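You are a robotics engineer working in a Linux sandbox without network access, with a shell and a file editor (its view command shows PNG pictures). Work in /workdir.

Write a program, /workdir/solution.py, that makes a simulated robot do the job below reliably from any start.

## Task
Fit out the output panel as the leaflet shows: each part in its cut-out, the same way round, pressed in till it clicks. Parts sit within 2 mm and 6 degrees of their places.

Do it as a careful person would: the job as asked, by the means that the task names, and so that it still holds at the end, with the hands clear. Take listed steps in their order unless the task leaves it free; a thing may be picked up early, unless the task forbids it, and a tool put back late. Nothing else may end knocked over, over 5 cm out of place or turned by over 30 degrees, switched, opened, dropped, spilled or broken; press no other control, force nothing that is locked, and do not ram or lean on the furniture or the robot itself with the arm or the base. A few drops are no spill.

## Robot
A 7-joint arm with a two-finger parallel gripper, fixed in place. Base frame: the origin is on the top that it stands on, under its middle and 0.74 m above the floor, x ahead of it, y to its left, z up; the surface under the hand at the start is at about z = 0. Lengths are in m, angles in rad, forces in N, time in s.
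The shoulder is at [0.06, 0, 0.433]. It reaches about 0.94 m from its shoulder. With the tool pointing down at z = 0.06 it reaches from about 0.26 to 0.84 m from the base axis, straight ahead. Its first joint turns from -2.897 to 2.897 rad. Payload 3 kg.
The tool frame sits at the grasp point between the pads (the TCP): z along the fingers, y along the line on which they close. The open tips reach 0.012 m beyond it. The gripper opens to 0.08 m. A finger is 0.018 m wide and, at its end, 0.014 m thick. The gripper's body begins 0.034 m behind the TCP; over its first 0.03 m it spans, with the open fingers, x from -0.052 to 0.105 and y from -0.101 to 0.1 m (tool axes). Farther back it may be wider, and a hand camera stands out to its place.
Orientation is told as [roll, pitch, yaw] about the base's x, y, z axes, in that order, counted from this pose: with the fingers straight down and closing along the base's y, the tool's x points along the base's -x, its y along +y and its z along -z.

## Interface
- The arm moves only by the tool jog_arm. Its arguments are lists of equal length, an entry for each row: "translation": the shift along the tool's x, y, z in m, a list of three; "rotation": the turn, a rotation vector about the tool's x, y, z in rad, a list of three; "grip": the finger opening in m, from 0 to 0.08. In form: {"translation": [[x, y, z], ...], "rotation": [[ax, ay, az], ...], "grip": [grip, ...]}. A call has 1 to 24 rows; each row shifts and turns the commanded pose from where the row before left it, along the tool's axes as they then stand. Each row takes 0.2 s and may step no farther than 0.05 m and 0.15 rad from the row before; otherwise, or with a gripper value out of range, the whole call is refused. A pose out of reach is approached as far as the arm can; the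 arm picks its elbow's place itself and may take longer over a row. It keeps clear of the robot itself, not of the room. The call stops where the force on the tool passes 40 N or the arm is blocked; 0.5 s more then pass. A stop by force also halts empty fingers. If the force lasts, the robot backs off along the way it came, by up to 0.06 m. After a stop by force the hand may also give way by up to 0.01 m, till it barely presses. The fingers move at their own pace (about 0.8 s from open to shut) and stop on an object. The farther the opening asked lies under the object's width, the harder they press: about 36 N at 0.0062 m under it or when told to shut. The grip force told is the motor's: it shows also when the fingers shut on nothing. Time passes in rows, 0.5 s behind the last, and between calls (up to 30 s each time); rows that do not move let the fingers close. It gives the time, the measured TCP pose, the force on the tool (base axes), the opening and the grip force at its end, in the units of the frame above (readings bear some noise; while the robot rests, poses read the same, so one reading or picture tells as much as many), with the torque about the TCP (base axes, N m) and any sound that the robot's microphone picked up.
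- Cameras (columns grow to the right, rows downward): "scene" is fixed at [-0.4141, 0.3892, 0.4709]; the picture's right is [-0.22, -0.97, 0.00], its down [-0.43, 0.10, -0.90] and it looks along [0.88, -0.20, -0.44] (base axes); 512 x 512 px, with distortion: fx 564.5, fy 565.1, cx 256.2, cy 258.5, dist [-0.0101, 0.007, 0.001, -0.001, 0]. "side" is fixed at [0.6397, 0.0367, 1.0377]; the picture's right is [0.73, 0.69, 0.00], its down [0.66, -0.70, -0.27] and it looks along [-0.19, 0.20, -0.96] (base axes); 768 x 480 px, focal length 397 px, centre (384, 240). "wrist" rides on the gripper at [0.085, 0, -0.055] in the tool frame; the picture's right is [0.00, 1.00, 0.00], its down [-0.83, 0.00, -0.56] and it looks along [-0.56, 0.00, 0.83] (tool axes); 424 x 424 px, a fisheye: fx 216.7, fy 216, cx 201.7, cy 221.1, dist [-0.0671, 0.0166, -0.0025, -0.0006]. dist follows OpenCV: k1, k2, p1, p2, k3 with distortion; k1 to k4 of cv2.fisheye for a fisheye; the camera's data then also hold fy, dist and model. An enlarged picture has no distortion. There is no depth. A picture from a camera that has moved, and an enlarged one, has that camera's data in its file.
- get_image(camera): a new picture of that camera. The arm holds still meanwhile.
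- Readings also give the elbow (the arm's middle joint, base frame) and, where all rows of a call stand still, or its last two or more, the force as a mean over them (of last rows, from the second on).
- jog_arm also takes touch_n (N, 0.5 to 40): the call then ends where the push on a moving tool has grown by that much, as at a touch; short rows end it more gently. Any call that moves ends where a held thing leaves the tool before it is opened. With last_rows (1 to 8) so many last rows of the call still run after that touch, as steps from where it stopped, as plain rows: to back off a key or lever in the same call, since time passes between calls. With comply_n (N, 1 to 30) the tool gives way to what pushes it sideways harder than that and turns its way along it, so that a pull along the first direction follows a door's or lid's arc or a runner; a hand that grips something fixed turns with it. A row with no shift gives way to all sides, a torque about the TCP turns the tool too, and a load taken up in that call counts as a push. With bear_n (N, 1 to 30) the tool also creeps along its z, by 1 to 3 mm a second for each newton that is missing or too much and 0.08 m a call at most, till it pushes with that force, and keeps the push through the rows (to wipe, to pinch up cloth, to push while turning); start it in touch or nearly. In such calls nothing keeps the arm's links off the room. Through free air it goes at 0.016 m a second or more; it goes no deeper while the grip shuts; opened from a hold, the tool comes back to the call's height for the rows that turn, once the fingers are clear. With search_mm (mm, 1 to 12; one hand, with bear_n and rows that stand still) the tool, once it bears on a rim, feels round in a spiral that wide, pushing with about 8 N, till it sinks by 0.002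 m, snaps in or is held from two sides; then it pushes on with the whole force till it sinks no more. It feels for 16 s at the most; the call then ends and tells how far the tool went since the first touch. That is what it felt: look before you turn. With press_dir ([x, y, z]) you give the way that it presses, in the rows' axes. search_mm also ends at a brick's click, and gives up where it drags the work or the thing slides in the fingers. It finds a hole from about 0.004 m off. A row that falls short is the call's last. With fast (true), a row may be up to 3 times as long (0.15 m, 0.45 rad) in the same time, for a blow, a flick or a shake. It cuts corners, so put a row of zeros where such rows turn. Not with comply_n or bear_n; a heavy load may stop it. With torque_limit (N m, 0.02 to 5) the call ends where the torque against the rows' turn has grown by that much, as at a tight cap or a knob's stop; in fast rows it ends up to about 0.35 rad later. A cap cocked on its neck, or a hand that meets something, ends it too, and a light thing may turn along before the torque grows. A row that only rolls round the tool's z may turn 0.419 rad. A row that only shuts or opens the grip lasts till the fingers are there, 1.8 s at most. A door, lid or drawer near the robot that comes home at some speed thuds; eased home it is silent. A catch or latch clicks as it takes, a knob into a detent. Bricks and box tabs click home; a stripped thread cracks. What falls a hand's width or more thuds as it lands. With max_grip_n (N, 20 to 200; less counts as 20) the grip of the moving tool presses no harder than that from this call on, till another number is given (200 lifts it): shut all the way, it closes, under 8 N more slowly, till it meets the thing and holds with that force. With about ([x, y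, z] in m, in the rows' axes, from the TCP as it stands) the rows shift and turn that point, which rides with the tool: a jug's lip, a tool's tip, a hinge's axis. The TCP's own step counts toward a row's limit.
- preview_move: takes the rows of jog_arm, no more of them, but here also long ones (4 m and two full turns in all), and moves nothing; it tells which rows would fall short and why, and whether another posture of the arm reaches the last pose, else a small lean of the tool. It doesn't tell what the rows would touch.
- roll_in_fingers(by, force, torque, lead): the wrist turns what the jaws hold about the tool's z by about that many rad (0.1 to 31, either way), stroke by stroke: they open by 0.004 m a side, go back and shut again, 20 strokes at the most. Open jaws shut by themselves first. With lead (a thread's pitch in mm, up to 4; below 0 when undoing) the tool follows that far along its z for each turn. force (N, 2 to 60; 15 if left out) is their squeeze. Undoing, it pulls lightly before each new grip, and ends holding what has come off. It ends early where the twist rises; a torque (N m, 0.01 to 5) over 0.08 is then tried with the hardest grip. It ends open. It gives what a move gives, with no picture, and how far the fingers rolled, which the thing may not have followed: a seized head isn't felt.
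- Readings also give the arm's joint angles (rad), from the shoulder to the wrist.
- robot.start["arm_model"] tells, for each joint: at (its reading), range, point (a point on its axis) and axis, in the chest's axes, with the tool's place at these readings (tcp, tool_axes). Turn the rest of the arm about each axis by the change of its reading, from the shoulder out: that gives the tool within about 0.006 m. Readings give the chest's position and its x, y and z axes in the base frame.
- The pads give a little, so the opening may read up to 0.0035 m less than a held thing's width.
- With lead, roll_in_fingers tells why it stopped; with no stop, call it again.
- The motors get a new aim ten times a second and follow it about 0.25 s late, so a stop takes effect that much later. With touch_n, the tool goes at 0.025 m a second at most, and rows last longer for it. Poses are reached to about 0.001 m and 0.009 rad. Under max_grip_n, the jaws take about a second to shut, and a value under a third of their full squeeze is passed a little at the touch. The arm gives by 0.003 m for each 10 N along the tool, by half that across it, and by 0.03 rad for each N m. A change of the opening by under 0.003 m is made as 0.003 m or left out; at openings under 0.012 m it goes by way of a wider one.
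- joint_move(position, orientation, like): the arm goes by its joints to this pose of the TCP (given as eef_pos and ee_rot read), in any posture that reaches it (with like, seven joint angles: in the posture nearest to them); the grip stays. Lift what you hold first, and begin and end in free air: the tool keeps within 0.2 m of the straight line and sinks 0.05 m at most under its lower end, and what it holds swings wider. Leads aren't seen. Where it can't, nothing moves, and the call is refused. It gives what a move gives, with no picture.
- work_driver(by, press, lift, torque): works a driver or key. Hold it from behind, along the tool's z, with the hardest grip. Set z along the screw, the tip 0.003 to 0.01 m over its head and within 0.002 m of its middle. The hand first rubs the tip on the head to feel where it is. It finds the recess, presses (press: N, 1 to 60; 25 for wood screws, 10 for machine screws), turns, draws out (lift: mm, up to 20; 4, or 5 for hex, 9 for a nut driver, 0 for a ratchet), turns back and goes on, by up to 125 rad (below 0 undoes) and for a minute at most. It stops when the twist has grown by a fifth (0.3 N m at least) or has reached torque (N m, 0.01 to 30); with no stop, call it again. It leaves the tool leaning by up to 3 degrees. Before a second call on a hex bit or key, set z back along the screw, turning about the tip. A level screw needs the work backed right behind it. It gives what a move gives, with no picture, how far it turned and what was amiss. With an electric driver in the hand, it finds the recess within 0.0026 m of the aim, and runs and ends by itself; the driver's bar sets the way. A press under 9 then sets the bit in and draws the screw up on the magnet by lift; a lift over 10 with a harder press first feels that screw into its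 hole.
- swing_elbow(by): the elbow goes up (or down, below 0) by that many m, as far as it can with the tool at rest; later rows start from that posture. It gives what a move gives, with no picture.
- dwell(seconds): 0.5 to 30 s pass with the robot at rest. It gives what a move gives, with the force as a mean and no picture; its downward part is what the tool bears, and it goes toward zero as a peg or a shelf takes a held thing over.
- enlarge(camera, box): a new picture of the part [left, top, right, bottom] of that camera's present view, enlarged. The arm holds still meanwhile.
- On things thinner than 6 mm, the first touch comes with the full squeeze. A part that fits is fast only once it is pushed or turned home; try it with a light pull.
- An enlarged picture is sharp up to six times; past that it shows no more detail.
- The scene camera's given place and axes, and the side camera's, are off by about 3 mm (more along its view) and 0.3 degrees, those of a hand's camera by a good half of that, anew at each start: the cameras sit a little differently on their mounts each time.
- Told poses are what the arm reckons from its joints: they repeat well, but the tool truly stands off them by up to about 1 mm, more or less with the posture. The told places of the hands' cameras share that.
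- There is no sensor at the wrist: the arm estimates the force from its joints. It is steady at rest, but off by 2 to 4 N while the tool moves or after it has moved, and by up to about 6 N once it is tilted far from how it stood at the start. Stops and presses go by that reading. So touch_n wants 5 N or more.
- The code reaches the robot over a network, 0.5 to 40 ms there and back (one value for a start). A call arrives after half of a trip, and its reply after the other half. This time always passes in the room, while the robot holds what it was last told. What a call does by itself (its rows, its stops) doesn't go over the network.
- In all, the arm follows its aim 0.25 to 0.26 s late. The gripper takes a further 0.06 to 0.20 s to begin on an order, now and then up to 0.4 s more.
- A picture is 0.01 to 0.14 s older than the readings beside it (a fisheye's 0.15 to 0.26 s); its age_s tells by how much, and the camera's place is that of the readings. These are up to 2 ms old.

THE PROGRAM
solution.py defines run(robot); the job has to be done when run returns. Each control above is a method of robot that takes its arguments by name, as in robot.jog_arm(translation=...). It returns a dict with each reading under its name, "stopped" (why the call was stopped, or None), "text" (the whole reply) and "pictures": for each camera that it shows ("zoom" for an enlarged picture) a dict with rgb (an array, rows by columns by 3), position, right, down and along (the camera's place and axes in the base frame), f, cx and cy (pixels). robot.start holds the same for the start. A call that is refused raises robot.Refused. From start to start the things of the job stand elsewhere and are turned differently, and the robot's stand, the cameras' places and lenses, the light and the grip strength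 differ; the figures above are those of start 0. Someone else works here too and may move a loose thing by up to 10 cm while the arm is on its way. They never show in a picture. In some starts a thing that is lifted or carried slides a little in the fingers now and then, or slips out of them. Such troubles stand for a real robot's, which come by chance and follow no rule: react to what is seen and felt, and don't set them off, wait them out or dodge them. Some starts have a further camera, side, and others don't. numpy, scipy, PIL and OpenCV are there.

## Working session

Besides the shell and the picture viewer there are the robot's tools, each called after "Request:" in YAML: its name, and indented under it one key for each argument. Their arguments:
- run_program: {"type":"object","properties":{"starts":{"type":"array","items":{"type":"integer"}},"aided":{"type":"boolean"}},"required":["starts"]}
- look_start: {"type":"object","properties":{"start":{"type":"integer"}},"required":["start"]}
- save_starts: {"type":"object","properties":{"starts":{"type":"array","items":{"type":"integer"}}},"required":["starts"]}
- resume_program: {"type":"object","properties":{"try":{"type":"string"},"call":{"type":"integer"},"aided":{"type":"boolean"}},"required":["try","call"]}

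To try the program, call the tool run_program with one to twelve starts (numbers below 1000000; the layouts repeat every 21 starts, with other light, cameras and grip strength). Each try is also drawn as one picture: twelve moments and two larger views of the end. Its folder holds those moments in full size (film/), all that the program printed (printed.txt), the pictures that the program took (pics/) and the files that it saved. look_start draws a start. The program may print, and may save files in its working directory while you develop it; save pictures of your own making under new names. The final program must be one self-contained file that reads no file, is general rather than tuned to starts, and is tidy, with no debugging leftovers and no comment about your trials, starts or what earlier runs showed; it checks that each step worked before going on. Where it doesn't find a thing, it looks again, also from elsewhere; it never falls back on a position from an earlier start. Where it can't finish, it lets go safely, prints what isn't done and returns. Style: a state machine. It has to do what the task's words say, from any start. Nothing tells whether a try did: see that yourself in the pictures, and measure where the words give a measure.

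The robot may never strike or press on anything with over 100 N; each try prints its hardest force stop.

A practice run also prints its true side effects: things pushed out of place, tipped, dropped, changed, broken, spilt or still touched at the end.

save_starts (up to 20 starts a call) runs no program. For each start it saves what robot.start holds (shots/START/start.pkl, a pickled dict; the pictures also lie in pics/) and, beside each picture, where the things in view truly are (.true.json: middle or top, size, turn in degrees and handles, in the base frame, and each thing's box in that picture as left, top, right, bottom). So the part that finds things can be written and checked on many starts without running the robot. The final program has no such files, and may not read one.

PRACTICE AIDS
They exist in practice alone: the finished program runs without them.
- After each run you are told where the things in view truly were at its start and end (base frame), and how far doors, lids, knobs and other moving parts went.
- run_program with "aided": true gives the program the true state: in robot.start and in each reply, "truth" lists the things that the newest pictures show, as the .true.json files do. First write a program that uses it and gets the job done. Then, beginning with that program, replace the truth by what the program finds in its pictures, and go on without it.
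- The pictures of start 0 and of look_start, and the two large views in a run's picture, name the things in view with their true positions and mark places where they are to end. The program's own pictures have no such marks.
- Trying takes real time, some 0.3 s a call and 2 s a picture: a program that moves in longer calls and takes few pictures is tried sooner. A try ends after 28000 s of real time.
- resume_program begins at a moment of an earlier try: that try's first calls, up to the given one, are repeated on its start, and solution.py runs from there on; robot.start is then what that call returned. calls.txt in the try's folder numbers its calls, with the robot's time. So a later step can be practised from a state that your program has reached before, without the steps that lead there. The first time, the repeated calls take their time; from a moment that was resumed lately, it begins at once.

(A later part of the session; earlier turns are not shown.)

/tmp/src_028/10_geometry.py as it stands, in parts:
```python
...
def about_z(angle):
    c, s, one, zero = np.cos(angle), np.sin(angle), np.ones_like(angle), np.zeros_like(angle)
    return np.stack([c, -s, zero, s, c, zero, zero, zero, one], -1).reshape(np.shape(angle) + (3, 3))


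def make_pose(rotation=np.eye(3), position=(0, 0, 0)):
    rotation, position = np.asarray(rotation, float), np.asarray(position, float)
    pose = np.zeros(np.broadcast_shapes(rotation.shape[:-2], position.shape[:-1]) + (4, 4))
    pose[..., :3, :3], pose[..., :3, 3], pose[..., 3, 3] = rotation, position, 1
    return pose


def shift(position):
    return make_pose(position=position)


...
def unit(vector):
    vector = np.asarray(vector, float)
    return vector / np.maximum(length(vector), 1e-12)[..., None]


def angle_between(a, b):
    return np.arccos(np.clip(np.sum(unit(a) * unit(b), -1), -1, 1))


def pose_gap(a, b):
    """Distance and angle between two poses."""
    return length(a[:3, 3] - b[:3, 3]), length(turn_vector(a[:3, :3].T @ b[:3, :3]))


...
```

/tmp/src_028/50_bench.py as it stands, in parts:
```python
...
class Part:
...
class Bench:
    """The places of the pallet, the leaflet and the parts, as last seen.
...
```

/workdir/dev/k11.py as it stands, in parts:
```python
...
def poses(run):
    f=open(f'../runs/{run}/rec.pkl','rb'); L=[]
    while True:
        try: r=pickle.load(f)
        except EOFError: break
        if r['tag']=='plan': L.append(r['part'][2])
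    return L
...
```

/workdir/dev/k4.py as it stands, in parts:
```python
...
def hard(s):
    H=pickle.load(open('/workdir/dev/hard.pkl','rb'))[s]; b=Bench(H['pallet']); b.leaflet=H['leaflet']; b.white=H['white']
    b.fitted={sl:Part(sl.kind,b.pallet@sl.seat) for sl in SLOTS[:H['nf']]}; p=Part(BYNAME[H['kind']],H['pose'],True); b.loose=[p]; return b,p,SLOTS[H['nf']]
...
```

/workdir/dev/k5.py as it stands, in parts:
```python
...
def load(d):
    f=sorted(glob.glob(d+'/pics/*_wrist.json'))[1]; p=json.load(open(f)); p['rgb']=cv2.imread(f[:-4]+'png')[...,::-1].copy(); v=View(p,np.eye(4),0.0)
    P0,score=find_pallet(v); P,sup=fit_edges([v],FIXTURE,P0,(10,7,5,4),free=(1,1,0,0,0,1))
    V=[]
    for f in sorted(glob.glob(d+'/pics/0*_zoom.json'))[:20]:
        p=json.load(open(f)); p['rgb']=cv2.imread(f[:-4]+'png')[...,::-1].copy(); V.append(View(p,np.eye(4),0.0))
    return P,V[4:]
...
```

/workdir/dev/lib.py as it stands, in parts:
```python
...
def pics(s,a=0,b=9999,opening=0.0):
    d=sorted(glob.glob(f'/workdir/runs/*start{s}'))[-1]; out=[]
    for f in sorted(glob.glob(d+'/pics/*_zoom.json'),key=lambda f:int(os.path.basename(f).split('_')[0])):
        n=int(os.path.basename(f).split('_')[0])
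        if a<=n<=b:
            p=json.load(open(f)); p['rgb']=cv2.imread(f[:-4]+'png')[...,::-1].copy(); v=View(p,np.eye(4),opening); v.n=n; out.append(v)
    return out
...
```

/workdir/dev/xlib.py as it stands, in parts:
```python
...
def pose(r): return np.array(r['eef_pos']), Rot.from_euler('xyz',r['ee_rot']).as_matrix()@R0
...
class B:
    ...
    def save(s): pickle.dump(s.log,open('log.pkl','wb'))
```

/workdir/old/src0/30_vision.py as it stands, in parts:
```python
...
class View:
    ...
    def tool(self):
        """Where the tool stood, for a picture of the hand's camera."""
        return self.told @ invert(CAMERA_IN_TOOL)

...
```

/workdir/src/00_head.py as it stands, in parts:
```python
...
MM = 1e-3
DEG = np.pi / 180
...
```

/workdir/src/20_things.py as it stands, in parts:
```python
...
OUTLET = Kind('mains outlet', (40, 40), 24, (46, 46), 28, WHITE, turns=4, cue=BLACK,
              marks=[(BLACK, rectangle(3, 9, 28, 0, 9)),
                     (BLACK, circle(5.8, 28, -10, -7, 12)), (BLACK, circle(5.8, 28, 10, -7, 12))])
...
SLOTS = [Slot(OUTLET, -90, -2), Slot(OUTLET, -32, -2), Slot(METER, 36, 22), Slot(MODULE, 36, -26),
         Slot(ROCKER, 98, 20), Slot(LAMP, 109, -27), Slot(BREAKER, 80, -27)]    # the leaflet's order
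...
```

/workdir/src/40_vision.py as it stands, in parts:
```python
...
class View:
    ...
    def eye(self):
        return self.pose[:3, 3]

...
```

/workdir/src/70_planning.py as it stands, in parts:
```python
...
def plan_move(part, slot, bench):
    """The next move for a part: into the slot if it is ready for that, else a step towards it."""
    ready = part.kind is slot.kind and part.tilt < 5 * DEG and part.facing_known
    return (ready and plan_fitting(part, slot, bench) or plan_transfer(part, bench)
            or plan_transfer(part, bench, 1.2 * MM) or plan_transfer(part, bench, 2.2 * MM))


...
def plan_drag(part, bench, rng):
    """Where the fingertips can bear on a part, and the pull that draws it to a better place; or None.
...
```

```bash
cd /workdir; cat src/60_arm.py; cat src/30_kinematics.py
```

```text
# ---------------------------------------------------------------------------------------------
# Moving the arm and taking pictures
# ---------------------------------------------------------------------------------------------

TRAVEL_ROOM = 12 * MM
SEATING_FORCE = 15.0        # N, enough once a part has snapped in


def room_to_move(joints, bulk, obstacles):
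    """For each posture, the least gap between the obstacles and the arm with `bulk` on its tool."""
    return np.minimum(clearance(bulk.at(tool_pose(joints)), obstacles), clearance(arm_boxes(joints), obstacles))


def joint_path(start, end):
    return np.linspace(start, end, int(length(end - start) / 0.02) + 2)


def routes(start, goal, bulk, obstacles):
    """Yields clear ways between two postures as lists of postures, the shortest first.

    Near an end that is tight itself a way may be as tight, and it may leave a box that the arm's
    own coarse boxes overlap at the outset.
    """
    obstacles = obstacles.only([clearance(arm_boxes(start[None]), obstacles.only([i]))[0] > 0
                                for i in range(len(obstacles.halves))])
    ends = np.array([start, goal])
    end_room = room_to_move(ends, bulk, obstacles)

    def is_clear(path):
        needed = (end_room - 2 * MM + 0.04 * length(path[:, None] - ends)).min(1)
        return room_to_move(path, bulk, obstacles) >= np.minimum(needed, TRAVEL_ROOM)

    near = np.repeat(ends, 3, 0)
    lifted, cost = best_postures(raised(tool_pose(near), np.tile([0.04, 0.1, 0.2], 2)), near)
    tucked = [[heading, lean, 0, elbow, 0, wrist, end[6]]
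              for heading in (*(ends[:, 0] + ends[:, 2]), -0.8, 0, 0.8) for end in ends
              for lean, elbow, wrist in ((0.1, 2.0, 1.0), (-0.2, 2.5, 0.85), (-0.6, 2.65, 1.1))]
    stops = np.vstack([lifted[np.isfinite(cost)], tucked])
    stops = np.vstack([ends, stops[is_clear(stops)]])
    costs = length(stops[:, None] - stops) + 0.3
    checked = set()
    for _ in range(150):
        before = dijkstra(costs, indices=1, return_predecessors=True)[1]
        if before[0] < 0:
            return
        way = [0]
        while way[-1] != 1:
            way.append(before[way[-1]])
        for leg in zip(way, way[1:]):
            if leg not in checked and not is_clear(joint_path(*stops[list(leg)])).all():
                break
            checked.add(leg)
        else:
            yield stops[way[1:]]
            leg = tuple(way[:2])
        costs[leg] = costs[leg[::-1]] = np.inf


def pieces(start, end):
    """Postures that cut a move by joints into parts in which the tool stays near a straight line."""
    path = tool_pose(np.linspace(start, end, 13))[:, :3, 3]
    bulge = length(path - np.linspace(path[0], path[-1], 13)).max()
    sag = min(path[0, 2], path[-1, 2]) - path[:, 2].min()
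    if bulge < 0.12 and sag < 0.03:
        return [end]
    return pieces(start, (start + end) / 2) + pieces((start + end) / 2, end)


class Arm:
    """The robot's controls in terms of poses.  `aim` is the pose last commanded."""

    def __init__(self, robot):
        self.robot = robot
        self.mount = np.eye(4)
        self.load = None
        self.snaps = 0
        self.read(robot.start)
        self.aim, self.grip = self.pose, FULL_OPENING
        self.lens = View(robot.start['pictures']['wrist'], self.mount, self.opening)

    def read(self, reply):
        self.reply = reply
        self.pose = make_pose(Rotation.from_euler('xyz', reply['ee_rot']).as_matrix() @ TOOL_DOWN, reply['eef_pos'])
        self.joints = np.array(reply['joint angles'])
        self.opening = reply['opening']
        self.force = np.array(reply['wrist_force'])
        self.snaps += any(sound in str(reply.get('heard')) for sound in ('snap', 'click'))

    @property
    def bulk(self):
        """The hand and what it holds, in the tool's frame."""
        return Boxes.join([HAND_BOXES, finger_boxes(self.opening)] + ([self.load] if self.load else []))

    def line(self, goal, step=0.02, **options):
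        """Moves the tool along a straight line; tells whether it got to the end."""
        distance, angle = pose_gap(self.aim, goal)
        count = int(max(1, np.ceil(distance / step), np.ceil(angle / 0.1)))
        twist = turn_vector(self.aim[:3, :3].T @ goal[:3, :3]) / count
        stride = (goal[:3, 3] - self.aim[:3, 3]) / count
        shifts = (stride @ (self.aim[:3, :3] @ turn(np.outer(np.arange(count), twist)))).tolist()
        for first in range(0, count, 24):
            rows = shifts[first:first + 24]
            self.read(self.robot.jog_arm(translation=rows, rotation=[twist.tolist()] * len(rows),
                                         grip=[self.grip] * len(rows), **options))
            if self.reply['stopped'] or 'out of reach' in self.reply['text']:
                self.aim = self.pose
                return False
        self.aim = goal
        return True

    def set_grip(self, opening, **options):
        self.grip = float(np.clip(opening, 0, FULL_OPENING))
        self.read(self.robot.jog_arm(translation=[[0, 0, 0]], rotation=[[0, 0, 0]], grip=[self.grip], **options))

    def feel_for_hole(self):
        """Bears down lightly and feels round till what the hand holds sinks in."""
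        self.read(self.robot.jog_arm(translation=[[0, 0, 0]] * 2, rotation=[[0, 0, 0]] * 2, grip=[self.grip] * 2,
                                     bear_n=10, search_mm=4, press_dir=(-self.pose[2, :3]).tolist()))
        self.aim = self.pose

    def push_down(self, lowest, force, wobble=0.0):
        """Goes down in small steps till the tool is at the lowest height or bears with the force.

        The arm bends aside under load, which would jam a part, so the aim goes with any side force.
        """
        spot, snaps, depth, aside = self.aim, self.snaps, 1.5 * MM, np.zeros(3)
        going = self.line(raised(spot, -depth))
        idle = self.force
        for step in range(40):
            load, left = self.force - idle, self.pose[2, 3] - lowest
            enough = min(force, 37 - idle[2], SEATING_FORCE if self.snaps > snaps else np.inf)
            if not going or left < 0.5 * MM or load[2] > enough:
                return
            touching = length(load) > 4
            aside += touching * 0.15 * MM * load + 0.3 * (spot - self.pose)[:3, 3]
            aside = np.clip(aside * (1 - Z), -4 * MM, 4 * MM)
            depth += min(1.1 * MM if touching else 2 * MM, left)
            going = self.line(shift(aside + touching * wobble * about_z(2.4 * step) @ X - depth * Z) @ spot)

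    def ease_off(self):
        """Takes the load off the tool where it stands."""
        if pose_gap(self.aim, self.pose)[0] > 1 * MM:
            self.line(make_pose(self.aim[:3, :3], self.pose[:3, 3]))

    def settle(self):
        self.read(self.robot.dwell(seconds=0.5))

    def swing(self, joints):
        """Moves by joints, in halves where the robot finds no way at once; tells whether it got there."""
        ahead = pieces(self.joints, joints)
        while ahead:
            goal = tool_pose(ahead[0])
            angles = Rotation.from_matrix(goal[:3, :3] @ TOOL_DOWN).as_euler('xyz')
            try:
                self.read(self.robot.joint_move(position=goal[:3, 3].tolist(), orientation=angles.tolist(),
                                                like=ahead[0].tolist()))
            except self.robot.Refused:
                if length(ahead[0] - self.joints) < 0.3 or len(ahead) > 12:
                    return False
                ahead.insert(0, (self.joints + ahead[0]) / 2)
                continue
            self.aim = self.pose if self.reply['stopped'] else goal
            if self.reply['stopped']:
                return False
            ahead.pop(0)
        return True

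    def travel(self, joints, obstacles):
        """Goes to a posture round the obstacles; tells whether the arm got there."""
        for attempt in range(3):
            way = next(islice(routes(self.joints, joints, self.bulk, obstacles), attempt, None), None)
            if way is None:
                return False
            if all(self.swing(posture) for posture in way):
                return True
            if self.reply['stopped']:
                return False
        return False

    def overview(self):
        """The whole picture of the hand's camera."""
        self.settle()
        return View(self.robot.get_image(camera='wrist')['pictures']['wrist'], self.mount, self.opening)

    def close_up(self, point, radius):
        """An enlarged picture of a ball round a point."""
        self.lens.pose = self.pose @ CAMERA_IN_TOOL @ self.mount
        ball = carry(invert(self.lens.pose), point + radius * sphere_points(60))
        plane = np.clip(ball[:, :2] / np.maximum(ball[:, 2:], 1e-3), -1.7, 1.7)
        frame = grid(*np.linspace(plane.min(0), plane.max(0), 7).T, [1.0])
        u, v = self.lens.project(carry(self.lens.pose, frame)).T.reshape(2, 7, 7) + 0.5
        low, high = np.array([u[0].max(), v[:, 0].max()]), np.array([u[-1].min(), v[:, -1].min()])
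        half = np.maximum((high - low) / 2, 16)
        middle = np.clip((low + high) / 2, half, self.lens.size - half)
        box = [int(round(edge)) for edge in (*(middle - half), *(middle + half))]
        return View(self.robot.enlarge(camera='wrist', box=box)['pictures']['zoom'], self.mount, self.opening)

    def look_round(self, bench, spots, radius, distance, slants):
        """Close-ups of the spots from as many places as there are slants, well apart."""
        spots = np.array(spots)
        target = spots.mean(0)
        azimuth, slant, far = grid(np.arange(0, 360, 15) * DEG, np.array([5, 20, 35, 48, 60]) * DEG, [1, 1.3, 1.7]).T
        level = about_z(azimuth) @ TOOL_DOWN
        sight = (level @ about_y(-slant))[:, :, 2]
        eyes = target - (distance * far)[:, None] * sight
        over_fingers = max(0, (length(spots - target).max() + radius) / distance - 0.3)
        axes = level @ about_y(CAMERA_SLANT - slant - 0.8 * over_fingers) @ CAMERA_IN_TOOL[:3, :3]
        joints, cost = best_postures(make_pose(axes, eyes) @ invert(CAMERA_IN_TOOL))
        obstacles = bench.obstacles()
        cost = 0.25 * cost + 0.8 * (far - 1)
        cost[room_to_move(joints, self.bulk, obstacles) < 1.5 * TRAVEL_ROOM] = np.inf
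        ring = (0.7 if len(spots) > 1 else 0.25) * radius * np.array([X, Y, -X, -Y, 0 * Z])
        in_sight = bench.in_sight(eyes, (spots[:, None] + ring).reshape(-1, 3))
        wanted, apart = np.ones(in_sight.shape[1]), np.full(len(cost), 55 * DEG)
        views, slants = [], list(slants)
        for _ in range(len(slants) + 4):
            total = (cost + 0.05 * length(joints - self.joints) + 0.7 * np.abs(slant - slants[0] * DEG)
                     - 1.3 * apart - 2.5 * in_sight @ wanted / wanted.sum())
            best = total.argmin()
            if not np.isfinite(total[best]):
                break
            cost[best] = np.inf
            if self.travel(joints[best], obstacles):
                self.settle()
                views += [self.close_up(spot, radius) for spot in spots]
                apart = np.minimum(apart, angle_between(sight, sight[best]))
                wanted[in_sight[best]] *= 0.4
                slants.pop(0)
                if not slants:
                    break
        return views
# ---------------------------------------------------------------------------------------------
# The arm's kinematics and bulk
# ---------------------------------------------------------------------------------------------

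SHOULDER = np.array([0.06, 0, 0.433])
UPPER_ARM = np.array([0.0825, 0, 0.316])
FOREARM = np.array([-0.0825, 0, 0.384])
WRIST_TO_TOOL = np.array([-0.088, 0, 0.207])
JOINT_RANGE = np.array([[-2.862, 2.862], [-1.727, 1.727], [-2.862, 2.862], [0.105, 3.036],
                        [-2.862, 2.862], [-0.575, 3.124], [-3.647, 2.076]])
TOOL_DOWN = np.diag([-1.0, 1, -1])
CAMERA_SLANT = 0.5975
CAMERA_IN_TOOL = make_pose(about_y(-CAMERA_SLANT) @ about_z(np.pi / 2), [0.0847, -0.0007, -0.0549])
FULL_OPENING = 0.08
FINGERTIP = 0.012

HAND_BOXES = Boxes.join([
    Boxes.of(((-20, 20), (-104, 104), (-104, -34)),       # body
             ((-53, -20), (-17, 17), (-94, -43)),         # box at the back
             ((-46, 46), (-46, 46), (-156, -98)),         # flange
             ((-27, 27), (-112, 112), (-146, -98)),       # grip and cable
             ((20, 90), (-6, 6), (-104, -72))),           # camera stalk
    Boxes.of(((-14, 14), (-14, 14), (-27, 1))).at(CAMERA_IN_TOOL)])
HOUSING_BOXES = Boxes.of(((-132, -44), (-46, 46), (-82, 51)), ((-60, 48), (-56, 56), (-50, 50)))
FOREARM_BOXES = Boxes.of(((-50, 50), (20, 130), (-170, 52)), ((-58, 58), (-58, 110), (-400, -170)),
                         ((20, 145), (-115, 115), (-445, -325)))
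PEDESTAL_BOXES = Boxes.join([Boxes.of(((-113, 113), (-47, 47), (0, 70))).at(make_pose(about_z(degrees * DEG)))
                             for degrees in (0, 45, 90, 135)])
POST_BOX = Boxes.of(((-186, -134), (144, 196), (125, 1200)))
STAND_BOXES = Boxes.join([
    PEDESTAL_BOXES, POST_BOX,
    Boxes.of(((-200, 150), (-130, 220), (69, 100)),       # plate
             ((-100, 133), (-90, 90), (100, 240)),        # foot of the arm
             ((100, 160), (-60, 60), (120, 240)),         # room that it keeps in front
             ((-10, 130), (-70, 70), (240, 360)),         # first link
             ((-45, 165), (-105, 105), (360, 500)),       # shoulder
             ((-205, -115), (125, 215), (100, 125)))])    # foot of the post


def finger_boxes(opening, travel=0.0):
    """Both fingers in the tool's frame, with the room they sweep as each opens by `travel` more."""
    t = travel / MM
    parts = [((-6.5, 6.5), (0, t + 14), (0, 12)), ((-9, 9), (0, t + 14), (-7, 9.5)),
             ((-9.5, 9.5), (5, t + 21), (-16, -7)), ((-10.5, 10.5), (10, t + 26), (-34, -16))]
    finger = Boxes.of(*parts).at(shift(np.multiply.outer(opening, Y / 2)))
    return Boxes.join([finger, finger.at(make_pose(about_z(np.pi)))])


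def link_poses(joints):
    """Poses of the forearm (at the wrist), the wrist housing and the tool."""
    q = np.moveaxis(np.asarray(joints, float), -1, 0)
    upper = about_z(q[0]) @ about_y(q[1]) @ about_z(q[2])
    lower = upper @ about_y(q[3])
    wrist = SHOULDER + upper @ UPPER_ARM + lower @ FOREARM
    forearm = lower @ about_z(q[4])
    housing = forearm @ about_y(q[5])
    tool = make_pose(housing @ about_z(q[6]), wrist + housing @ WRIST_TO_TOOL)
    return make_pose(forearm, wrist), make_pose(housing, wrist), tool


def tool_pose(joints):
    return link_poses(joints)[2]


def arm_boxes(joints):
    forearm, housing, _ = link_poses(joints)
    return Boxes.join([FOREARM_BOXES.at(forearm), HOUSING_BOXES.at(housing)])


def postures(tools, margin=0.1, spare=3 * MM):
    """All postures (n x m x 7) for n tool poses, over a sweep of the last joint; NaN where none.

    The joints keep `margin` from their stops, and the arm stays `spare` short of full stretch.
    """
    rotation, position = tools[:, None, :3, :3], tools[:, None, :3, 3]
    to_shoulder = ((SHOULDER - position)[..., None, :] @ rotation)[..., 0, :]
    sweep = np.r_[np.arange(-12, 13) * 0.1, np.arange(1.4, 4.95, 0.2)]
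    q7 = -np.arctan2(to_shoulder[..., 1], to_shoulder[..., 0]) + sweep
    q7 = (q7 - JOINT_RANGE[6].mean() + np.pi) % (2 * np.pi) - np.pi + JOINT_RANGE[6].mean()
    housing = rotation @ about_z(-q7)
    back = ((SHOULDER - position)[..., None, :] @ housing)[..., 0, :] + WRIST_TO_TOOL
    a, b = length(UPPER_ARM), length(FOREARM)
    span = np.where(length(back) < a + b - spare, length(back), np.nan)
    with np.errstate(invalid='ignore'):
        q4 = np.arccos((span ** 2 - a * a - b * b) / (2 * a * b)) + angle_between(UPPER_ARM, FOREARM)
        seen = -about_y(-q4) @ UPPER_ARM - FOREARM
        lean = np.arcsin(-back[..., 1] / seen[..., 0])
    found = []
    for q5 in (lean, np.where(lean > 0, np.pi, -np.pi) - lean):
        q6 = np.arctan2(np.cos(q5) * seen[..., 0], seen[..., 2]) - np.arctan2(back[..., 0], back[..., 2])
        q6 = (q6 + np.pi / 2) % (2 * np.pi) - np.pi / 2
        upper = housing @ about_y(-q6) @ about_z(-q5) @ about_y(-q4)
        sign = np.where(upper[..., 2, 0] > 0, -1.0, 1.0)
        q1 = np.arctan2(sign * upper[..., 1, 2], sign * upper[..., 0, 2])
        q2 = sign * np.arccos(np.clip(upper[..., 2, 2], -1, 1))
        q3 = np.arctan2(sign * upper[..., 2, 1], -sign * upper[..., 2, 0])
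        found.append(np.stack([q1, q2, q3, q4, q5, q6, q7], -1))
    found = np.concatenate(found, 1)
    inside = ((found > JOINT_RANGE[:, 0] + margin) & (found < JOINT_RANGE[:, 1] - margin)).all(-1)
    return np.where(inside[..., None], found, np.nan)


def awkwardness(joints):
    """How far a posture is from elbow up with every joint well inside its range."""
    room = np.minimum(joints - JOINT_RANGE[:, 0], JOINT_RANGE[:, 1] - joints)
    return (0.6 * joints[..., 2] ** 2 + 0.15 * joints[..., 4] ** 2
            + 3 * np.sum(np.maximum(0.4 - room, 0) ** 2, -1))


def best_postures(tools, near=None):
    """For each tool pose the easiest posture, or that closest to `near`, and its cost (or inf)."""
    options = postures(tools)
    cost = awkwardness(options)
    if near is not None:
        cost = cost + 4 * np.sum((options - np.reshape(near, (-1, 1, 7))) ** 2, -1)
    cost = np.nan_to_num(cost, nan=np.inf)
    best = cost.argmin(1)
    rows = np.arange(len(tools))
    return np.nan_to_num(options[rows, best]), cost[rows, best]
```

```bash
cd /workdir; export OMP_NUM_THREADS=1 OPENBLAS_NUM_THREADS=1; cat dev/show.py; python - <<'E'
from PIL import Image, ImageDraw
ns=[152,156,161,164,168,171,175,178,181,204,208,211,215,218,221,226,236,239,245,252,256,264,276,280]
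W=320
m=Image.new('RGB',(W*6,W*4))
import numpy as np
for k,n in enumerate(ns):
    i=Image.open(f'runs/038_start159/pics/{n:03d}_zoom.png').convert('RGB').resize((W,W))
    i=Image.fromarray((255*(np.array(i)/255.)**0.7).astype('uint8'))
    ImageDraw.Draw(i).text((4,4),str(n),fill=(255,255,0))
    m.paste(i,((k%6)*W,(k//6)*W))
m.save('v/m.png')
E
```

```text
import sys,cv2,numpy as np,pickle
def mont(ims,n,out='/workdir/v/m.png',sc=1,labels=None):
    o=[]
    for i,im in enumerate(ims):
        im=np.ascontiguousarray(im[:,:,::-1]) if im.ndim==3 else cv2.cvtColor(im,cv2.COLOR_GRAY2BGR)
        if sc!=1: im=cv2.resize(im,None,fx=sc,fy=sc,interpolation=cv2.INTER_AREA if sc<1 else cv2.INTER_CUBIC)
        if labels is not None: cv2.putText(im,str(labels[i]),(3,14),0,0.5,(0,255,255),1)
        o.append(im)
    h=max(i.shape[0] for i in o); w=max(i.shape[1] for i in o)
    o=[cv2.copyMakeBorder(i,0,h-i.shape[0],0,w-i.shape[1],0) for i in o]
    while len(o)%n: o.append(np.zeros_like(o[0]))
    cv2.imwrite(out,np.vstack([np.hstack(o[i:i+n]) for i in range(0,len(o),n)]))
if __name__=='__main__':
    L=pickle.load(open(sys.argv[1],'rb')); idx=eval(sys.argv[2])
    mont([L[i]['rgb'] for i in idx],int(sys.argv[3]),sc=float(sys.argv[4]) if len(sys.argv)>4 else 1,labels=[f"{i} {L[i].get('tag')}" for i in idx])
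```

View /workdir/v/m.png

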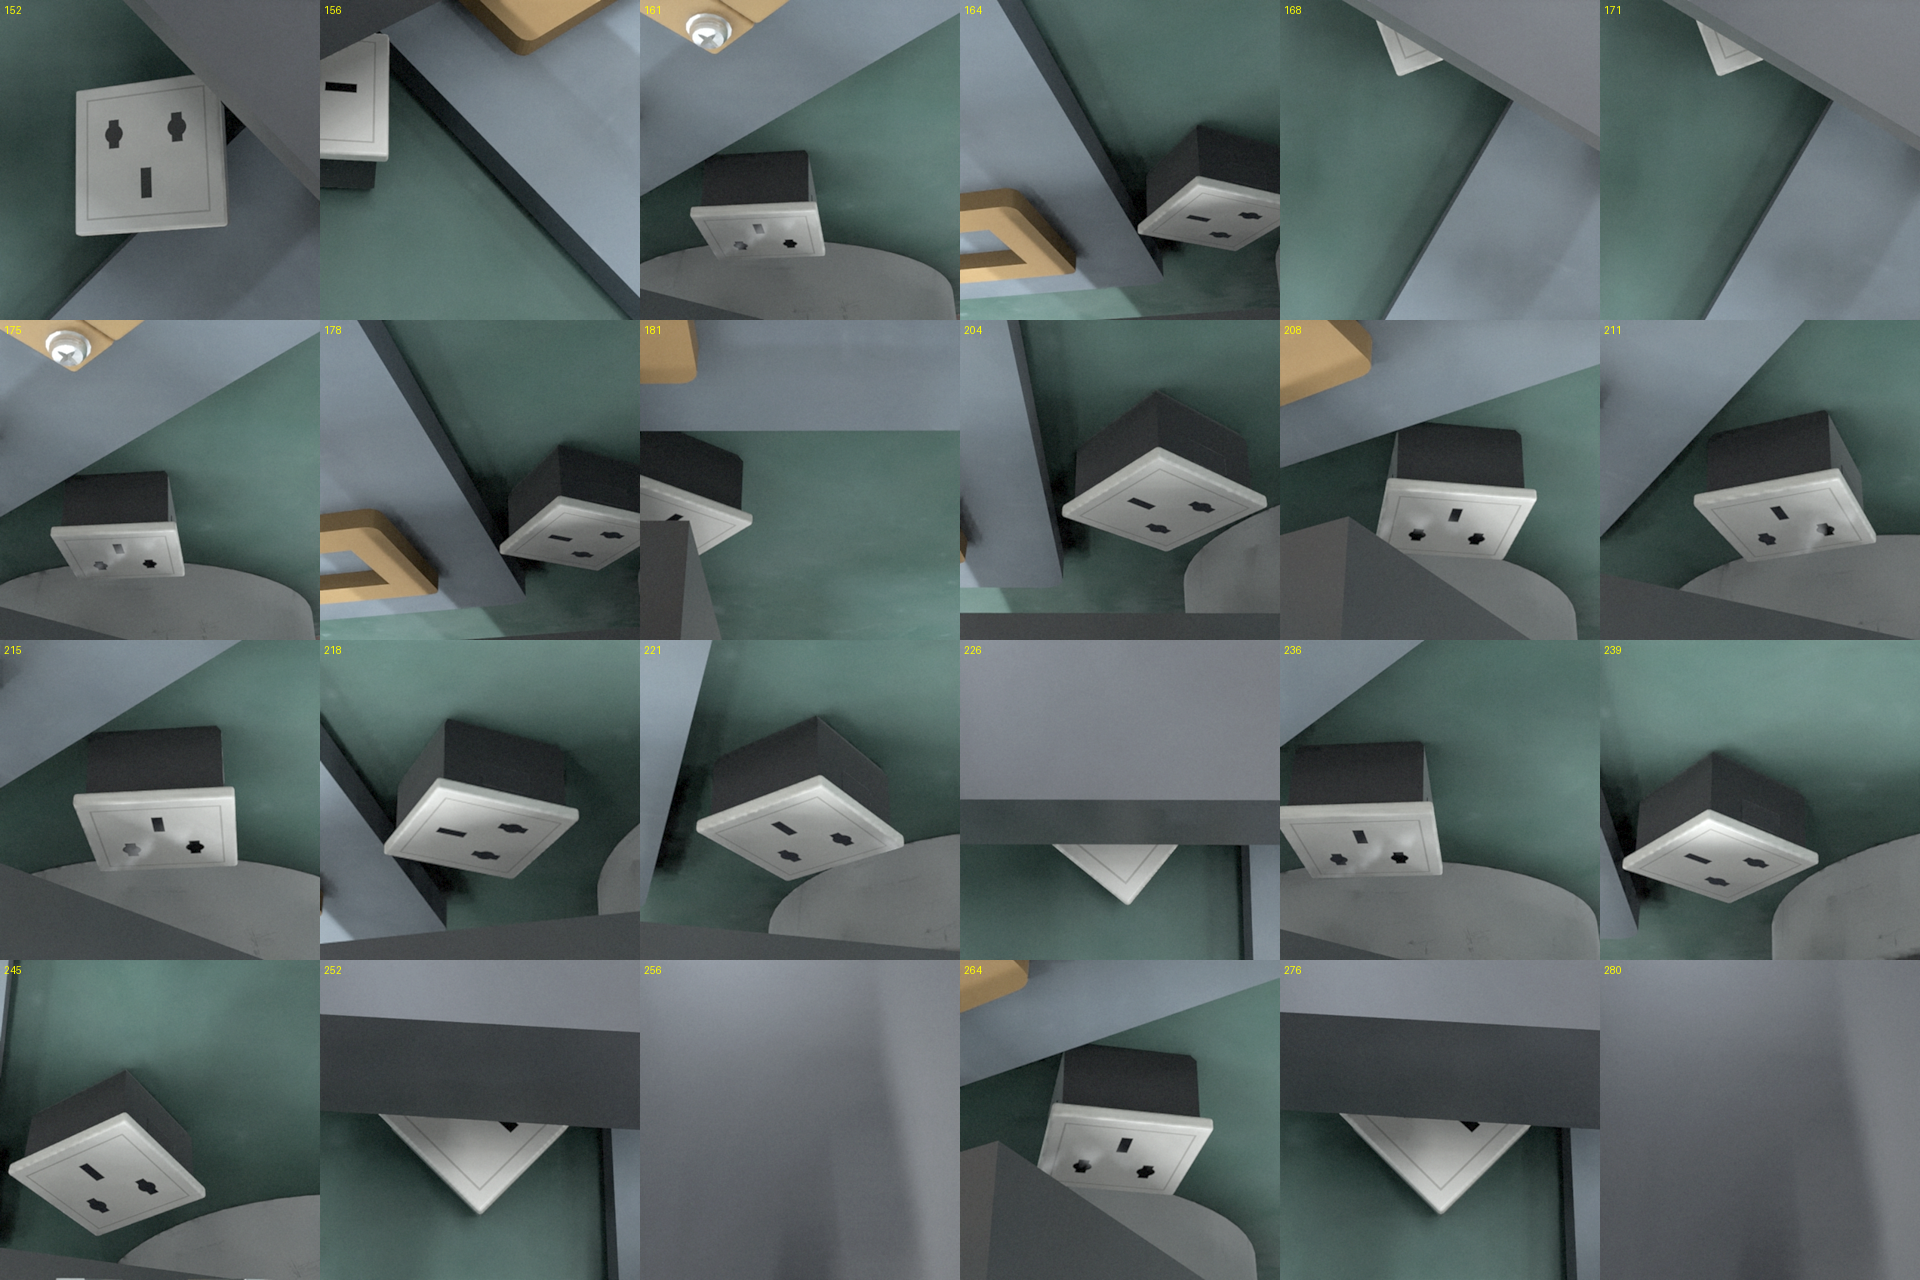

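```bash
cd /workdir; export OMP_NUM_THREADS=1 OPENBLAS_NUM_THREADS=1; sed -n 60,100p dev/lib.py; cat dev/k4.py; cat dev/rec.py; cat src/15_shapes.py | sed -n 130,216p
```

```text
def first_bench(s):
    for r in recs(s):
        if 'views' in r: v=r['views'][0]; return r['bench'],invert(v.told)@v.pose
from lib import *
def hard(s):
    H=pickle.load(open('/workdir/dev/hard.pkl','rb'))[s]; b=Bench(H['pallet']); b.leaflet=H['leaflet']; b.white=H['white']
    b.fitted={sl:Part(sl.kind,b.pallet@sl.seat) for sl in SLOTS[:H['nf']]}; p=Part(BYNAME[H['kind']],H['pose'],True); b.loose=[p]; return b,p,SLOTS[H['nf']]
if __name__=='__main__':
    b,p,sl=hard(138); print(plan_move(p,sl,b))
    g=any_grasps(p.kind); T=p.pose@g.poses; k=(T[:,2,2]<0)&(abs(T[:,2,1])<.8); T=T[k]; g=g[k]; ob=b.obstacles([p])
    for name,B in (('fingers',finger_boxes(g.spans,2*MM)),('hand',HAND_BOXES)):
        c=clearance(B.at(T),ob); print(name,np.sort(c)[::-1][:10]/MM,(c>0).sum())
import pickle,time
class Rec:
    """Logs every call of the robot."""
    def __init__(s,robot):
        s.robot=robot; s.start=robot.start; s.Refused=robot.Refused; s.f=open('log.txt','w',buffering=1); s.t0=time.time(); s.n=0; s.truth=robot.start.get('truth')
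    def log(s,*a): print(*a,file=s.f)
    def __getattr__(s,name):
        def call(**kw):
            t=time.time(); s.n+=1
            short={k:v for k,v in kw.items() if k not in('translation','rotation','grip','like','position','orientation')}
            if 'grip' in kw: short['n']=len(kw['grip']); short['g']=round(kw['grip'][-1],4)
            try: r=getattr(s.robot,name)(**kw)
            except s.Refused as e: s.log(f'  #{s.n} {name} REFUSED {e}',kw); raise
            if r.get('truth'): s.truth=r['truth']
            ex={k:v for k,v in r.items() if k not in('text','pictures','truth','time_s','eef_pos','ee_rot','wrist_force','wrist_torque','opening','grasp_force','joint angles','elbow','chest position','chest axes',"joints allow a turn about the tool's z of") and v is not None}
            dq=f" dq={max(abs(a-b) for a,b in zip(kw['like'],r['joint angles'])):.2f} q={[round(x,2) for x in r['joint angles']]}" if 'like' in kw else ''
            if name not in('dwell','enlarge') or ex: s.log(f"  #{s.n} {name} t={r.get('time_s')} real={t-s.t0:.0f}+{time.time()-t:.1f} {short} {r.get('eef_pos')} F={r.get('wrist_force')} op={r.get('opening')}{dq}",ex or '')
            return r
        return call
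        for mark, ring in self.marks:
            up = ring_normal(ring)
            level = np.flatnonzero(np.abs((points - ring[0]) @ up) < 0.5 * MM)
            inward = np.cross(up, np.roll(ring, -1, 0) - ring)
            material[level[(points[level] @ inward.T > np.sum(ring * inward, 1)).all(1)]] = mark
        return depth, material, normal

    def hides(self, eye, points, slack=0.3 * MM):
        """Which points the shape hides from an eye, all in the shape's frame."""
        rays, distance = unit(points - eye), length(points - eye)
        hidden = np.zeros(len(points), bool)
        near = np.flatnonzero(length(np.cross(self.middle - eye, rays)) < self.radius)
        for block in self.blocks if len(near) else ():
            hidden[near] |= block.cast(eye, rays[near], 0.05 * MM)[0] < distance[near] - slack
        return hidden

    def visible_samples(self, eye):
        """Indices of the edge samples that an eye sees, in the shape's frame."""
        sight = unit(eye - self.samples)
        facing_a = np.sum(self.edges.face_a[self.sample_edge] * sight, 1)
        facing_b = np.sum(self.edges.face_b[self.sample_edge] * sight, 1)
        border = (facing_a > 0) != (facing_b > 0)
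        crease = self.edges.crease[self.sample_edge] & (np.minimum(facing_a, facing_b) > 0.15)
        index = np.flatnonzero((border | crease) & (np.abs(np.sum(self.tangents * sight, 1)) < 0.95))
        return index[~self.hides(eye, self.samples[index])]


@dataclass
class Boxes:
    """Oriented boxes: poses (... x k x 4 x 4) and half sizes (k x 3)."""
    poses: np.ndarray
    halves: np.ndarray

    @staticmethod
    def of(*ranges):
        """Boxes along the axes, each from its three ranges in mm."""
        ranges = np.array(ranges, float) * MM
        return Boxes(shift(ranges.mean(2)), np.abs(ranges[..., 1] - ranges[..., 0]) / 2)

    @staticmethod
    def around(blocks):
        return Boxes.of(*(np.c_[b.corners.min(0), b.corners.max(0)] / MM for b in blocks))

    @staticmethod
    def join(items):
        return Boxes(np.concatenate([b.poses for b in items], -3), np.vstack([b.halves for b in items]))

    def at(self, pose):
        return Boxes(pose[..., None, :, :] @ self.poses, self.halves)

    def only(self, which):
        return Boxes(self.poses[..., which, :, :], self.halves[which])

    def grown(self, by):
        return Boxes(self.poses, self.halves + by)

    def as_screen(self):
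        """The boxes as a shape that only blocks the view."""
        rings = [(carry(pose, rectangle(2 * x, 2 * y, -z)), carry(pose, rectangle(2 * x, 2 * y, z)))
                 for pose, (x, y, z) in zip(self.poses, self.halves / MM)]
        return Shape([Block(UNKNOWN, *pair) for pair in rings], spacing=10.0)


def clearance(movers, fixed, cap=0.02):
    """For each of n sets of moving boxes, its least gap to the fixed ones (up to `cap`)."""
    back = invert(fixed.poses)
    middles = np.einsum('fij,nkj->nkfi', back[:, :3], movers.poses[..., :, 3], optimize=True)
    outside = length(np.maximum(np.abs(middles) - fixed.halves, 0))
    n, k, f = np.nonzero(outside < length(movers.halves)[:, None] + cap)
    axes, offset = back[f, :3, :3] @ movers.poses[n, k, :3, :3], middles[n, k, f]
    a, b, size = fixed.halves[f], movers.halves[k], np.abs(axes)
    gap = np.full(len(n), -np.inf)
    for apart in (np.abs(offset) - a - np.einsum('pij,pj->pi', size, b),
                  np.abs(np.einsum('pij,pi->pj', axes, offset)) - b - np.einsum('pij,pi->pj', size, a)):
        gap = np.maximum(gap, length(np.maximum(apart, 0)) + np.minimum(apart.max(1), 0))
    near = np.flatnonzero(gap < cap)
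    axes, size, offset, a, b = axes[near], size[near], offset[near], a[near], b[near]
    for i, j, k in ((0, 1, 2), (1, 2, 0), (2, 0, 1)):
        reach = (a[:, j, None] * size[:, k] + a[:, k, None] * size[:, j]
                 + np.roll(b, -1, 1) * np.roll(size[:, i], -2, 1)
                 + np.roll(b, -2, 1) * np.roll(size[:, i], -1, 1))
        apart = np.abs(offset[:, k, None] * axes[:, j] - offset[:, j, None] * axes[:, k]) - reach
        norm = np.sqrt(np.maximum(1 - axes[:, i] ** 2, 0))
        gap[near] = np.maximum(gap[near], np.where(norm > 0.02, apart / np.maximum(norm, 0.02), -1).max(1))
    least = np.full(len(movers.poses), cap)
    np.minimum.at(least, n, gap)
    return least
```

```bash
cd /workdir; export OMP_NUM_THREADS=1 OPENBLAS_NUM_THREADS=1; cat > dev/u1.py <<'E'
from lib import *
def b159(xy=(0.123,0.135),yaw=-41):
    b=Bench(make_pose(np.eye(3),[0.355,0.29,0])); b.leaflet=make_pose(about_z(4*DEG),[0.336,0.562,0])@shift([0,-0.075,0])
    b.fitted={SLOTS[0]:Part(OUTLET,b.pallet@SLOTS[0].seat)}
    p=Part(OUTLET,make_pose(about_z(yaw*DEG),[*xy,0]),True); b.loose=[p]; return b,p
def say(m,p,b):
    if m is None: print(None); return
    G=m.grasp.poses[0]; T=m.pick.tool; Q=m.placing.station.tool
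    print(f'w={m.grasp.widths[0]/MM:.0f} open={m.pick.opening/MM:.0f} at={(G[:3,3]/MM).round()} tw={pose_gap(p.pose@G,T)[1]/DEG:.0f} tilt {angle_between(T[:3,2],-Z)/DEG:.0f}->{angle_between(Q[:3,2],-Z)/DEG:.0f} lean {angle_between(m.placing.goal[:3,2],Z)/DEG:.0f} cost {m.pick.cost:.1f}+{m.placing.station.cost:.1f} lane={unit((m.pick.mouth-T)[:3,3]).round(1)} y={T[:3,1].round(2)} z={T[:3,2].round(2)} tcp={T[:3,3].round(3)}')
if __name__=='__main__':
    b,p=b159()
    for i in range(6):
        t=time.time(); m=plan_move(p,SLOTS[1],b); say(m,p,b); print(time.time()-t)
        if m is None: break
        b.tried.append(m.pick.tool)
    print(plan_drag(p,b,np.random.default_rng(0)))
    for v in pics(159,140,300):
        print(v.n, v.tool[:3,3].round(3), v.tool[:3,1].round(2), v.tool[:3,2].round(2))
E
cd dev; python u1.py
```

```text
w=46 open=78 at=[ 3.  0. 28.] tw=45 tilt 60->56 lean 4 cost 18.6+2.9 lane=[0.9 0.1 0.5] y=[-0.07  1.    0.  ] z=[-0.86 -0.06 -0.5 ] tcp=[0.127 0.136 0.028]
1.395026445388794
w=46 open=78 at=[ 0.  3. 28.] tw=45 tilt 60->56 lean 4 cost 22.6+2.9 lane=[0.9 0.1 0.5] y=[-0.07  1.    0.  ] z=[-0.86 -0.06 -0.5 ] tcp=[0.127 0.135 0.028]
1.4736509323120117
w=46 open=78 at=[ 0.  3. 28.] tw=45 tilt 60->56 lean 4 cost 26.6+2.9 lane=[0.9 0.1 0.5] y=[-0.07  1.    0.  ] z=[-0.86 -0.06 -0.5 ] tcp=[0.127 0.135 0.028]
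1.4592478275299072
None
1.3352012634277344
(Station(tool=array([[-0.719,  0.   , -0.695,  0.151],
       [ 0.   ,  1.   ,  0.   ,  0.137],
       [ 0.695,  0.   , -0.719,  0.041],
       [ 0.   ,  0.   ,  0.   ,  1.   ]]), mouth=array([[-0.719,  0.   , -0.695,  0.192],
       [ 0.   ,  1.   ,  0.   ,  0.137],
       [ 0.695,  0.   , -0.719,  0.084],
       [ 0.   ,  0.   ,  0.   ,  1.   ]]), joints=array([ 0.688,  0.442, -0.075,  2.786,  0.703,  0.72 , -0.115]), opening=np.float64(0.007), cost=np.float64(7.347540049889788)), array([ 0.043, -0.025,  0.   ]))
141 [0.265 0.287 0.108] [ 1. -0.  0.] [ 0.  0. -1.]
145 [0.188 0.219 0.106] [ 0.97 -0.26 -0.  ] [-0.11 -0.42 -0.9 ]
148 [0.235 0.157 0.106] [ 0. -1.  0.] [-0.44 -0.   -0.9 ]
152 [0.192 0.18  0.123] [-0.71  0.71  0.  ] [-0.35 -0.34 -0.87]
156 [0.225 0.096 0.062] [0.67 0.72 0.2 ] [-0.58  0.67 -0.47]
161 [0.218 0.202 0.106] [ 0.71 -0.7   0.  ] [-0.3  -0.31 -0.9 ]
164 [0.234 0.14  0.106] [-0.26 -0.97 -0.  ] [-0.42  0.11 -0.9 ]
168 [0.197 0.173 0.123] [-0.5   0.87  0.01] [-0.43 -0.24 -0.87]
171 [0.197 0.173 0.123] [-0.5   0.87  0.01] [-0.43 -0.24 -0.87]
175 [0.217 0.202 0.106] [ 0.71 -0.71 -0.  ] [-0.31 -0.3  -0.9 ]
178 [0.234 0.14  0.106] [-0.26 -0.97  0.  ] [-0.42  0.11 -0.9 ]
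181 [0.173 0.271 0.134] [ 1. -0.  0.] [ 0.   -0.43 -0.9 ]
185 [0.173 0.278 0.299] [ 1.  0. -0.] [-0.   -0.3  -0.95]
186 [0.173 0.278 0.299] [ 1.  0. -0.] [-0.   -0.3  -0.95]
187 [0.173 0.278 0.299] [ 1.  0. -0.] [-0.   -0.3  -0.95]
188 [0.173 0.278 0.299] [ 1.  0. -0.] [-0.   -0.3  -0.95]
191 [0.353 0.156 0.265] [ 0. -1. -0.] [-0.51  0.   -0.86]
192 [0.353 0.156 0.265] [ 0. -1. -0.] [-0.51  0.   -0.86]
193 [0.353 0.156 0.265] [ 0. -1. -0.] [-0.51  0.   -0.86]
194 [0.353 0.156 0.265] [ 0. -1. -0.] [-0.51  0.   -0.86]
197 [0.335 0.319 0.222] [ 0.71 -0.71  0.  ] [-0.48 -0.48 -0.74]
198 [0.335 0.319 0.222] [ 0.71 -0.71  0.  ] [-0.48 -0.48 -0.74]
199 [0.335 0.319 0.222] [ 0.71 -0.71  0.  ] [-0.48 -0.48 -0.74]
200 [0.335 0.319 0.222] [ 0.71 -0.71  0.  ] [-0.48 -0.48 -0.74]
204 [0.192 0.144 0.1  ] [-0. -1. -0.] [-0.43  0.   -0.9 ]
208 [0.185 0.243 0.129] [ 0.87 -0.5  -0.  ] [-0.22 -0.38 -0.9 ]
211 [0.226 0.202 0.129] [ 0.5  -0.87 -0.  ] [-0.38 -0.22 -0.9 ]
215 [0.204 0.21  0.125] [ 0.71 -0.71 -0.  ] [-0.31 -0.31 -0.9 ]
218 [0.297 0.084 0.162] [-0.26 -0.97 -0.  ] [-0.42  0.11 -0.9 ]
221 [0.233 0.159 0.124] [ 0.26 -0.97 -0.  ] [-0.42 -0.11 -0.9 ]
226 [0.193 0.133 0.084] [-0.  1. -0.] [-0.7  -0.   -0.72]
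236 [0.191 0.163 0.096] [ 0.71 -0.71  0.  ] [-0.31 -0.31 -0.9 ]
239 [0.259 0.117 0.125] [-0. -1. -0.] [-0.44  0.   -0.9 ]
245 [0.189 0.13  0.107] [ 0.26 -0.96 -0.  ] [-0.23 -0.06 -0.97]
252 [0.179 0.134 0.058] [-0.06  1.    0.  ] [-0.87 -0.05 -0.5 ]
256 [0.127 0.131 0.028] [-0.06  1.    0.  ] [-0.87 -0.05 -0.5 ]
264 [0.181 0.228 0.124] [ 0.87 -0.5   0.  ] [-0.22 -0.37 -0.9 ]
267 [0.233 0.159 0.124] [ 0.26 -0.97 -0.  ] [-0.42 -0.11 -0.9 ]
270 [0.205 0.21  0.124] [ 0.71 -0.71  0.  ] [-0.31 -0.31 -0.9 ]
276 [0.179 0.135 0.057] [-0.07  1.   -0.  ] [-0.87 -0.06 -0.5 ]
280 [0.127 0.131 0.028] [-0.07  1.   -0.  ] [-0.87 -0.06 -0.5 ]
288 [0.18  0.228 0.124] [ 0.87 -0.5   0.  ] [-0.21 -0.38 -0.9 ]
291 [0.233 0.159 0.124] [ 0.26 -0.97  0.  ] [-0.42 -0.11 -0.9 ]
294 [0.204 0.211 0.124] [ 0.71 -0.71 -0.  ] [-0.31 -0.3  -0.9 ]
299 [0.179 0.136 0.058] [-0.06  1.    0.  ] [-0.87 -0.05 -0.5 ]
```

```bash
cd /workdir/dev; export OMP_NUM_THREADS=1 OPENBLAS_NUM_THREADS=1; cat mc.py; cat k8.py; python - <<'E'
from lib import *
import k4
H=pickle.load(open('/workdir/dev/hard.pkl','rb'))
for s in H:
    b,p,sl=k4.hard(s); print(s,p.kind.name,p.centre,p.tilt/DEG,p.pose[:3,2],p.pose[:3,0],b.pallet[:3,3])
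E
```

```text
"""Monte Carlo of moved parts: python mc.py make N | python mc.py plan a b"""
from lib import *
R=pickle.load(open('poses.pkl','rb'))
LIE={'mains outlet':82,'volt meter':83,'charging module':83.5,'rocker switch':85,'pilot lamp':85.5,'reset breaker':84}
_D={}
def scene(s,k):
    if s not in _D: D=data(s); _D[s]=(D['pallet'],D['leaflet'],[t['name'] for t,V in D['parts']])
    P,L,N=_D[s]; b=Bench(P); b.leaflet=L; parts=sorted([Part(BYNAME[n],p,True) for n,p in zip(N,R[s])],key=lambda p:KINDS.index(p.kind))
    b.fitted={sl:Part(sl.kind,P@sl.seat) for sl in SLOTS[:k]}; b.loose=parts[k:]; return b,parts[k]
def rest(kind,up,yaw,xy,b):
    t=angle_between(up,Z)/DEG
    if t<40: up=Z
    elif t>150: up=-Z if kind is not ROCKER else up
    else:
        h=unit(up*(1-Z))
        if not kind.round: h=np.round(h*0.71/np.abs(h).max())
        a=LIE[kind.name]*DEG; up=np.sin(a)*unit(h)+np.cos(a)*Z
    p=shift([*xy,0])@make_pose(about_z(yaw))@standing(kind,up[None])[0]
    g=ground_height(carry(invert(b.pallet)@p,kind.shape.corners))
    if np.ptp(g)>0 or g[0]>0.03: return None
    return raised(p,float(g[0]))
if __name__=='__main__':
  if sys.argv[1]=='make':
    rng=np.random.default_rng(1); C=[]
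    while len(C)<int(sys.argv[2]):
        s=int(rng.choice(list(R))); k=int(rng.integers(7)); b,part=scene(s,k)
        for _ in range(30):
            a=rng.uniform(0,7); xy=part.centre[:2]+rng.uniform(.06,.1)*np.array([np.cos(a),np.sin(a)])
            p=rest(part.kind,part.pose[2,:3],rng.uniform(0,7),xy,b)
            if p is None or abs(carry(invert(b.pallet),p[:3,3])[1])>.36: continue
            if clearance(part.kind.boxes.at(raised(p,.003)[None]),b.obstacles([part]))[0]>0.001: C.append((s,k,p)); break
    pickle.dump(C,open('mc.pkl','wb'))
  else:
    C=pickle.load(open('mc.pkl','rb')); bad=[]
    for i in range(int(sys.argv[2]),int(sys.argv[3])):
        s,k,p=C[i]; b,part=scene(s,k); part.pose=p; t=time.time(); m=plan_move(part,SLOTS[k],b)
        if not m:
            b.loose=[part]; m2=plan_move(part,SLOTS[k],b)
            print(i,s,part.kind.name.split()[-1],f't{part.tilt/DEG:.0f}','base',(part.centre/MM).round(),'pal',(carry(invert(b.pallet),part.centre)/MM).round()[:2],f'reach {length(part.centre-SHOULDER):.3f}','neighbour' if m2 else '',f'{time.time()-t:.0f}s',flush=True)
from k4 import *
import mc
def sim(b,p,sl):
    out=[]
    for k in range(4):
        t=time.time(); d=plan_drag(p,b,np.random.default_rng(k)); t=time.time()-t
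        if not d: return out+['NODRAG']
        st,pull=d; out.append(f'tilt{angle_between(st.tool[:3,2],-Z)/DEG:.0f} pull{(pull@b.pallet[:3,:3]/MM)[:2].round()} c{st.cost:.1f} {t:.0f}s'); p.pose=shift(pull)@p.pose
        if plan_transfer(p,b): return out+['OK']
    return out+['NEVER']
if sys.argv[1]=='hard':
    for s in (127,138): print(s,sim(*hard(s)))
else:
    C=pickle.load(open('mc.pkl','rb'))
    for i in [14,32,36,50,51,62,66,67,72,139,140,169,171,207,213,217,227,257,276,327,342,343,354,367,371,380,389,446,448,456,472,479,492,506,512,515,532,540,550,553,579,584,590,593,595][int(sys.argv[1])::2]:
        s,k,p=C[i]; b,part=mc.scene(s,k); part.pose=p
        print(i,s,part.kind.name.split()[-1],f't{part.tilt/DEG:.0f}',(carry(invert(b.pallet),part.centre)/MM).round()[:2],f'{length(part.centre-SHOULDER):.3f}',*sim(b,part,SLOTS[k]),flush=True)
127 pilot lamp [0.842 0.325 0.008] 85.36016717806064 [-0.983 -0.164  0.081] [ 0.182 -0.914  0.362] [0.504 0.189 0.   ]
138 mains outlet [0.106 0.135 0.013] 0.2594385682523135 [0.004 0.001 1.   ] [ 0.435 -0.9   -0.001] [ 0.354  0.29  -0.001]
85 pilot lamp [0.847 0.322 0.008] 85.71340474164057 [-0.995 -0.065  0.075] [ 0.09  -0.908  0.41 ] [0.504 0.19  0.   ]
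```

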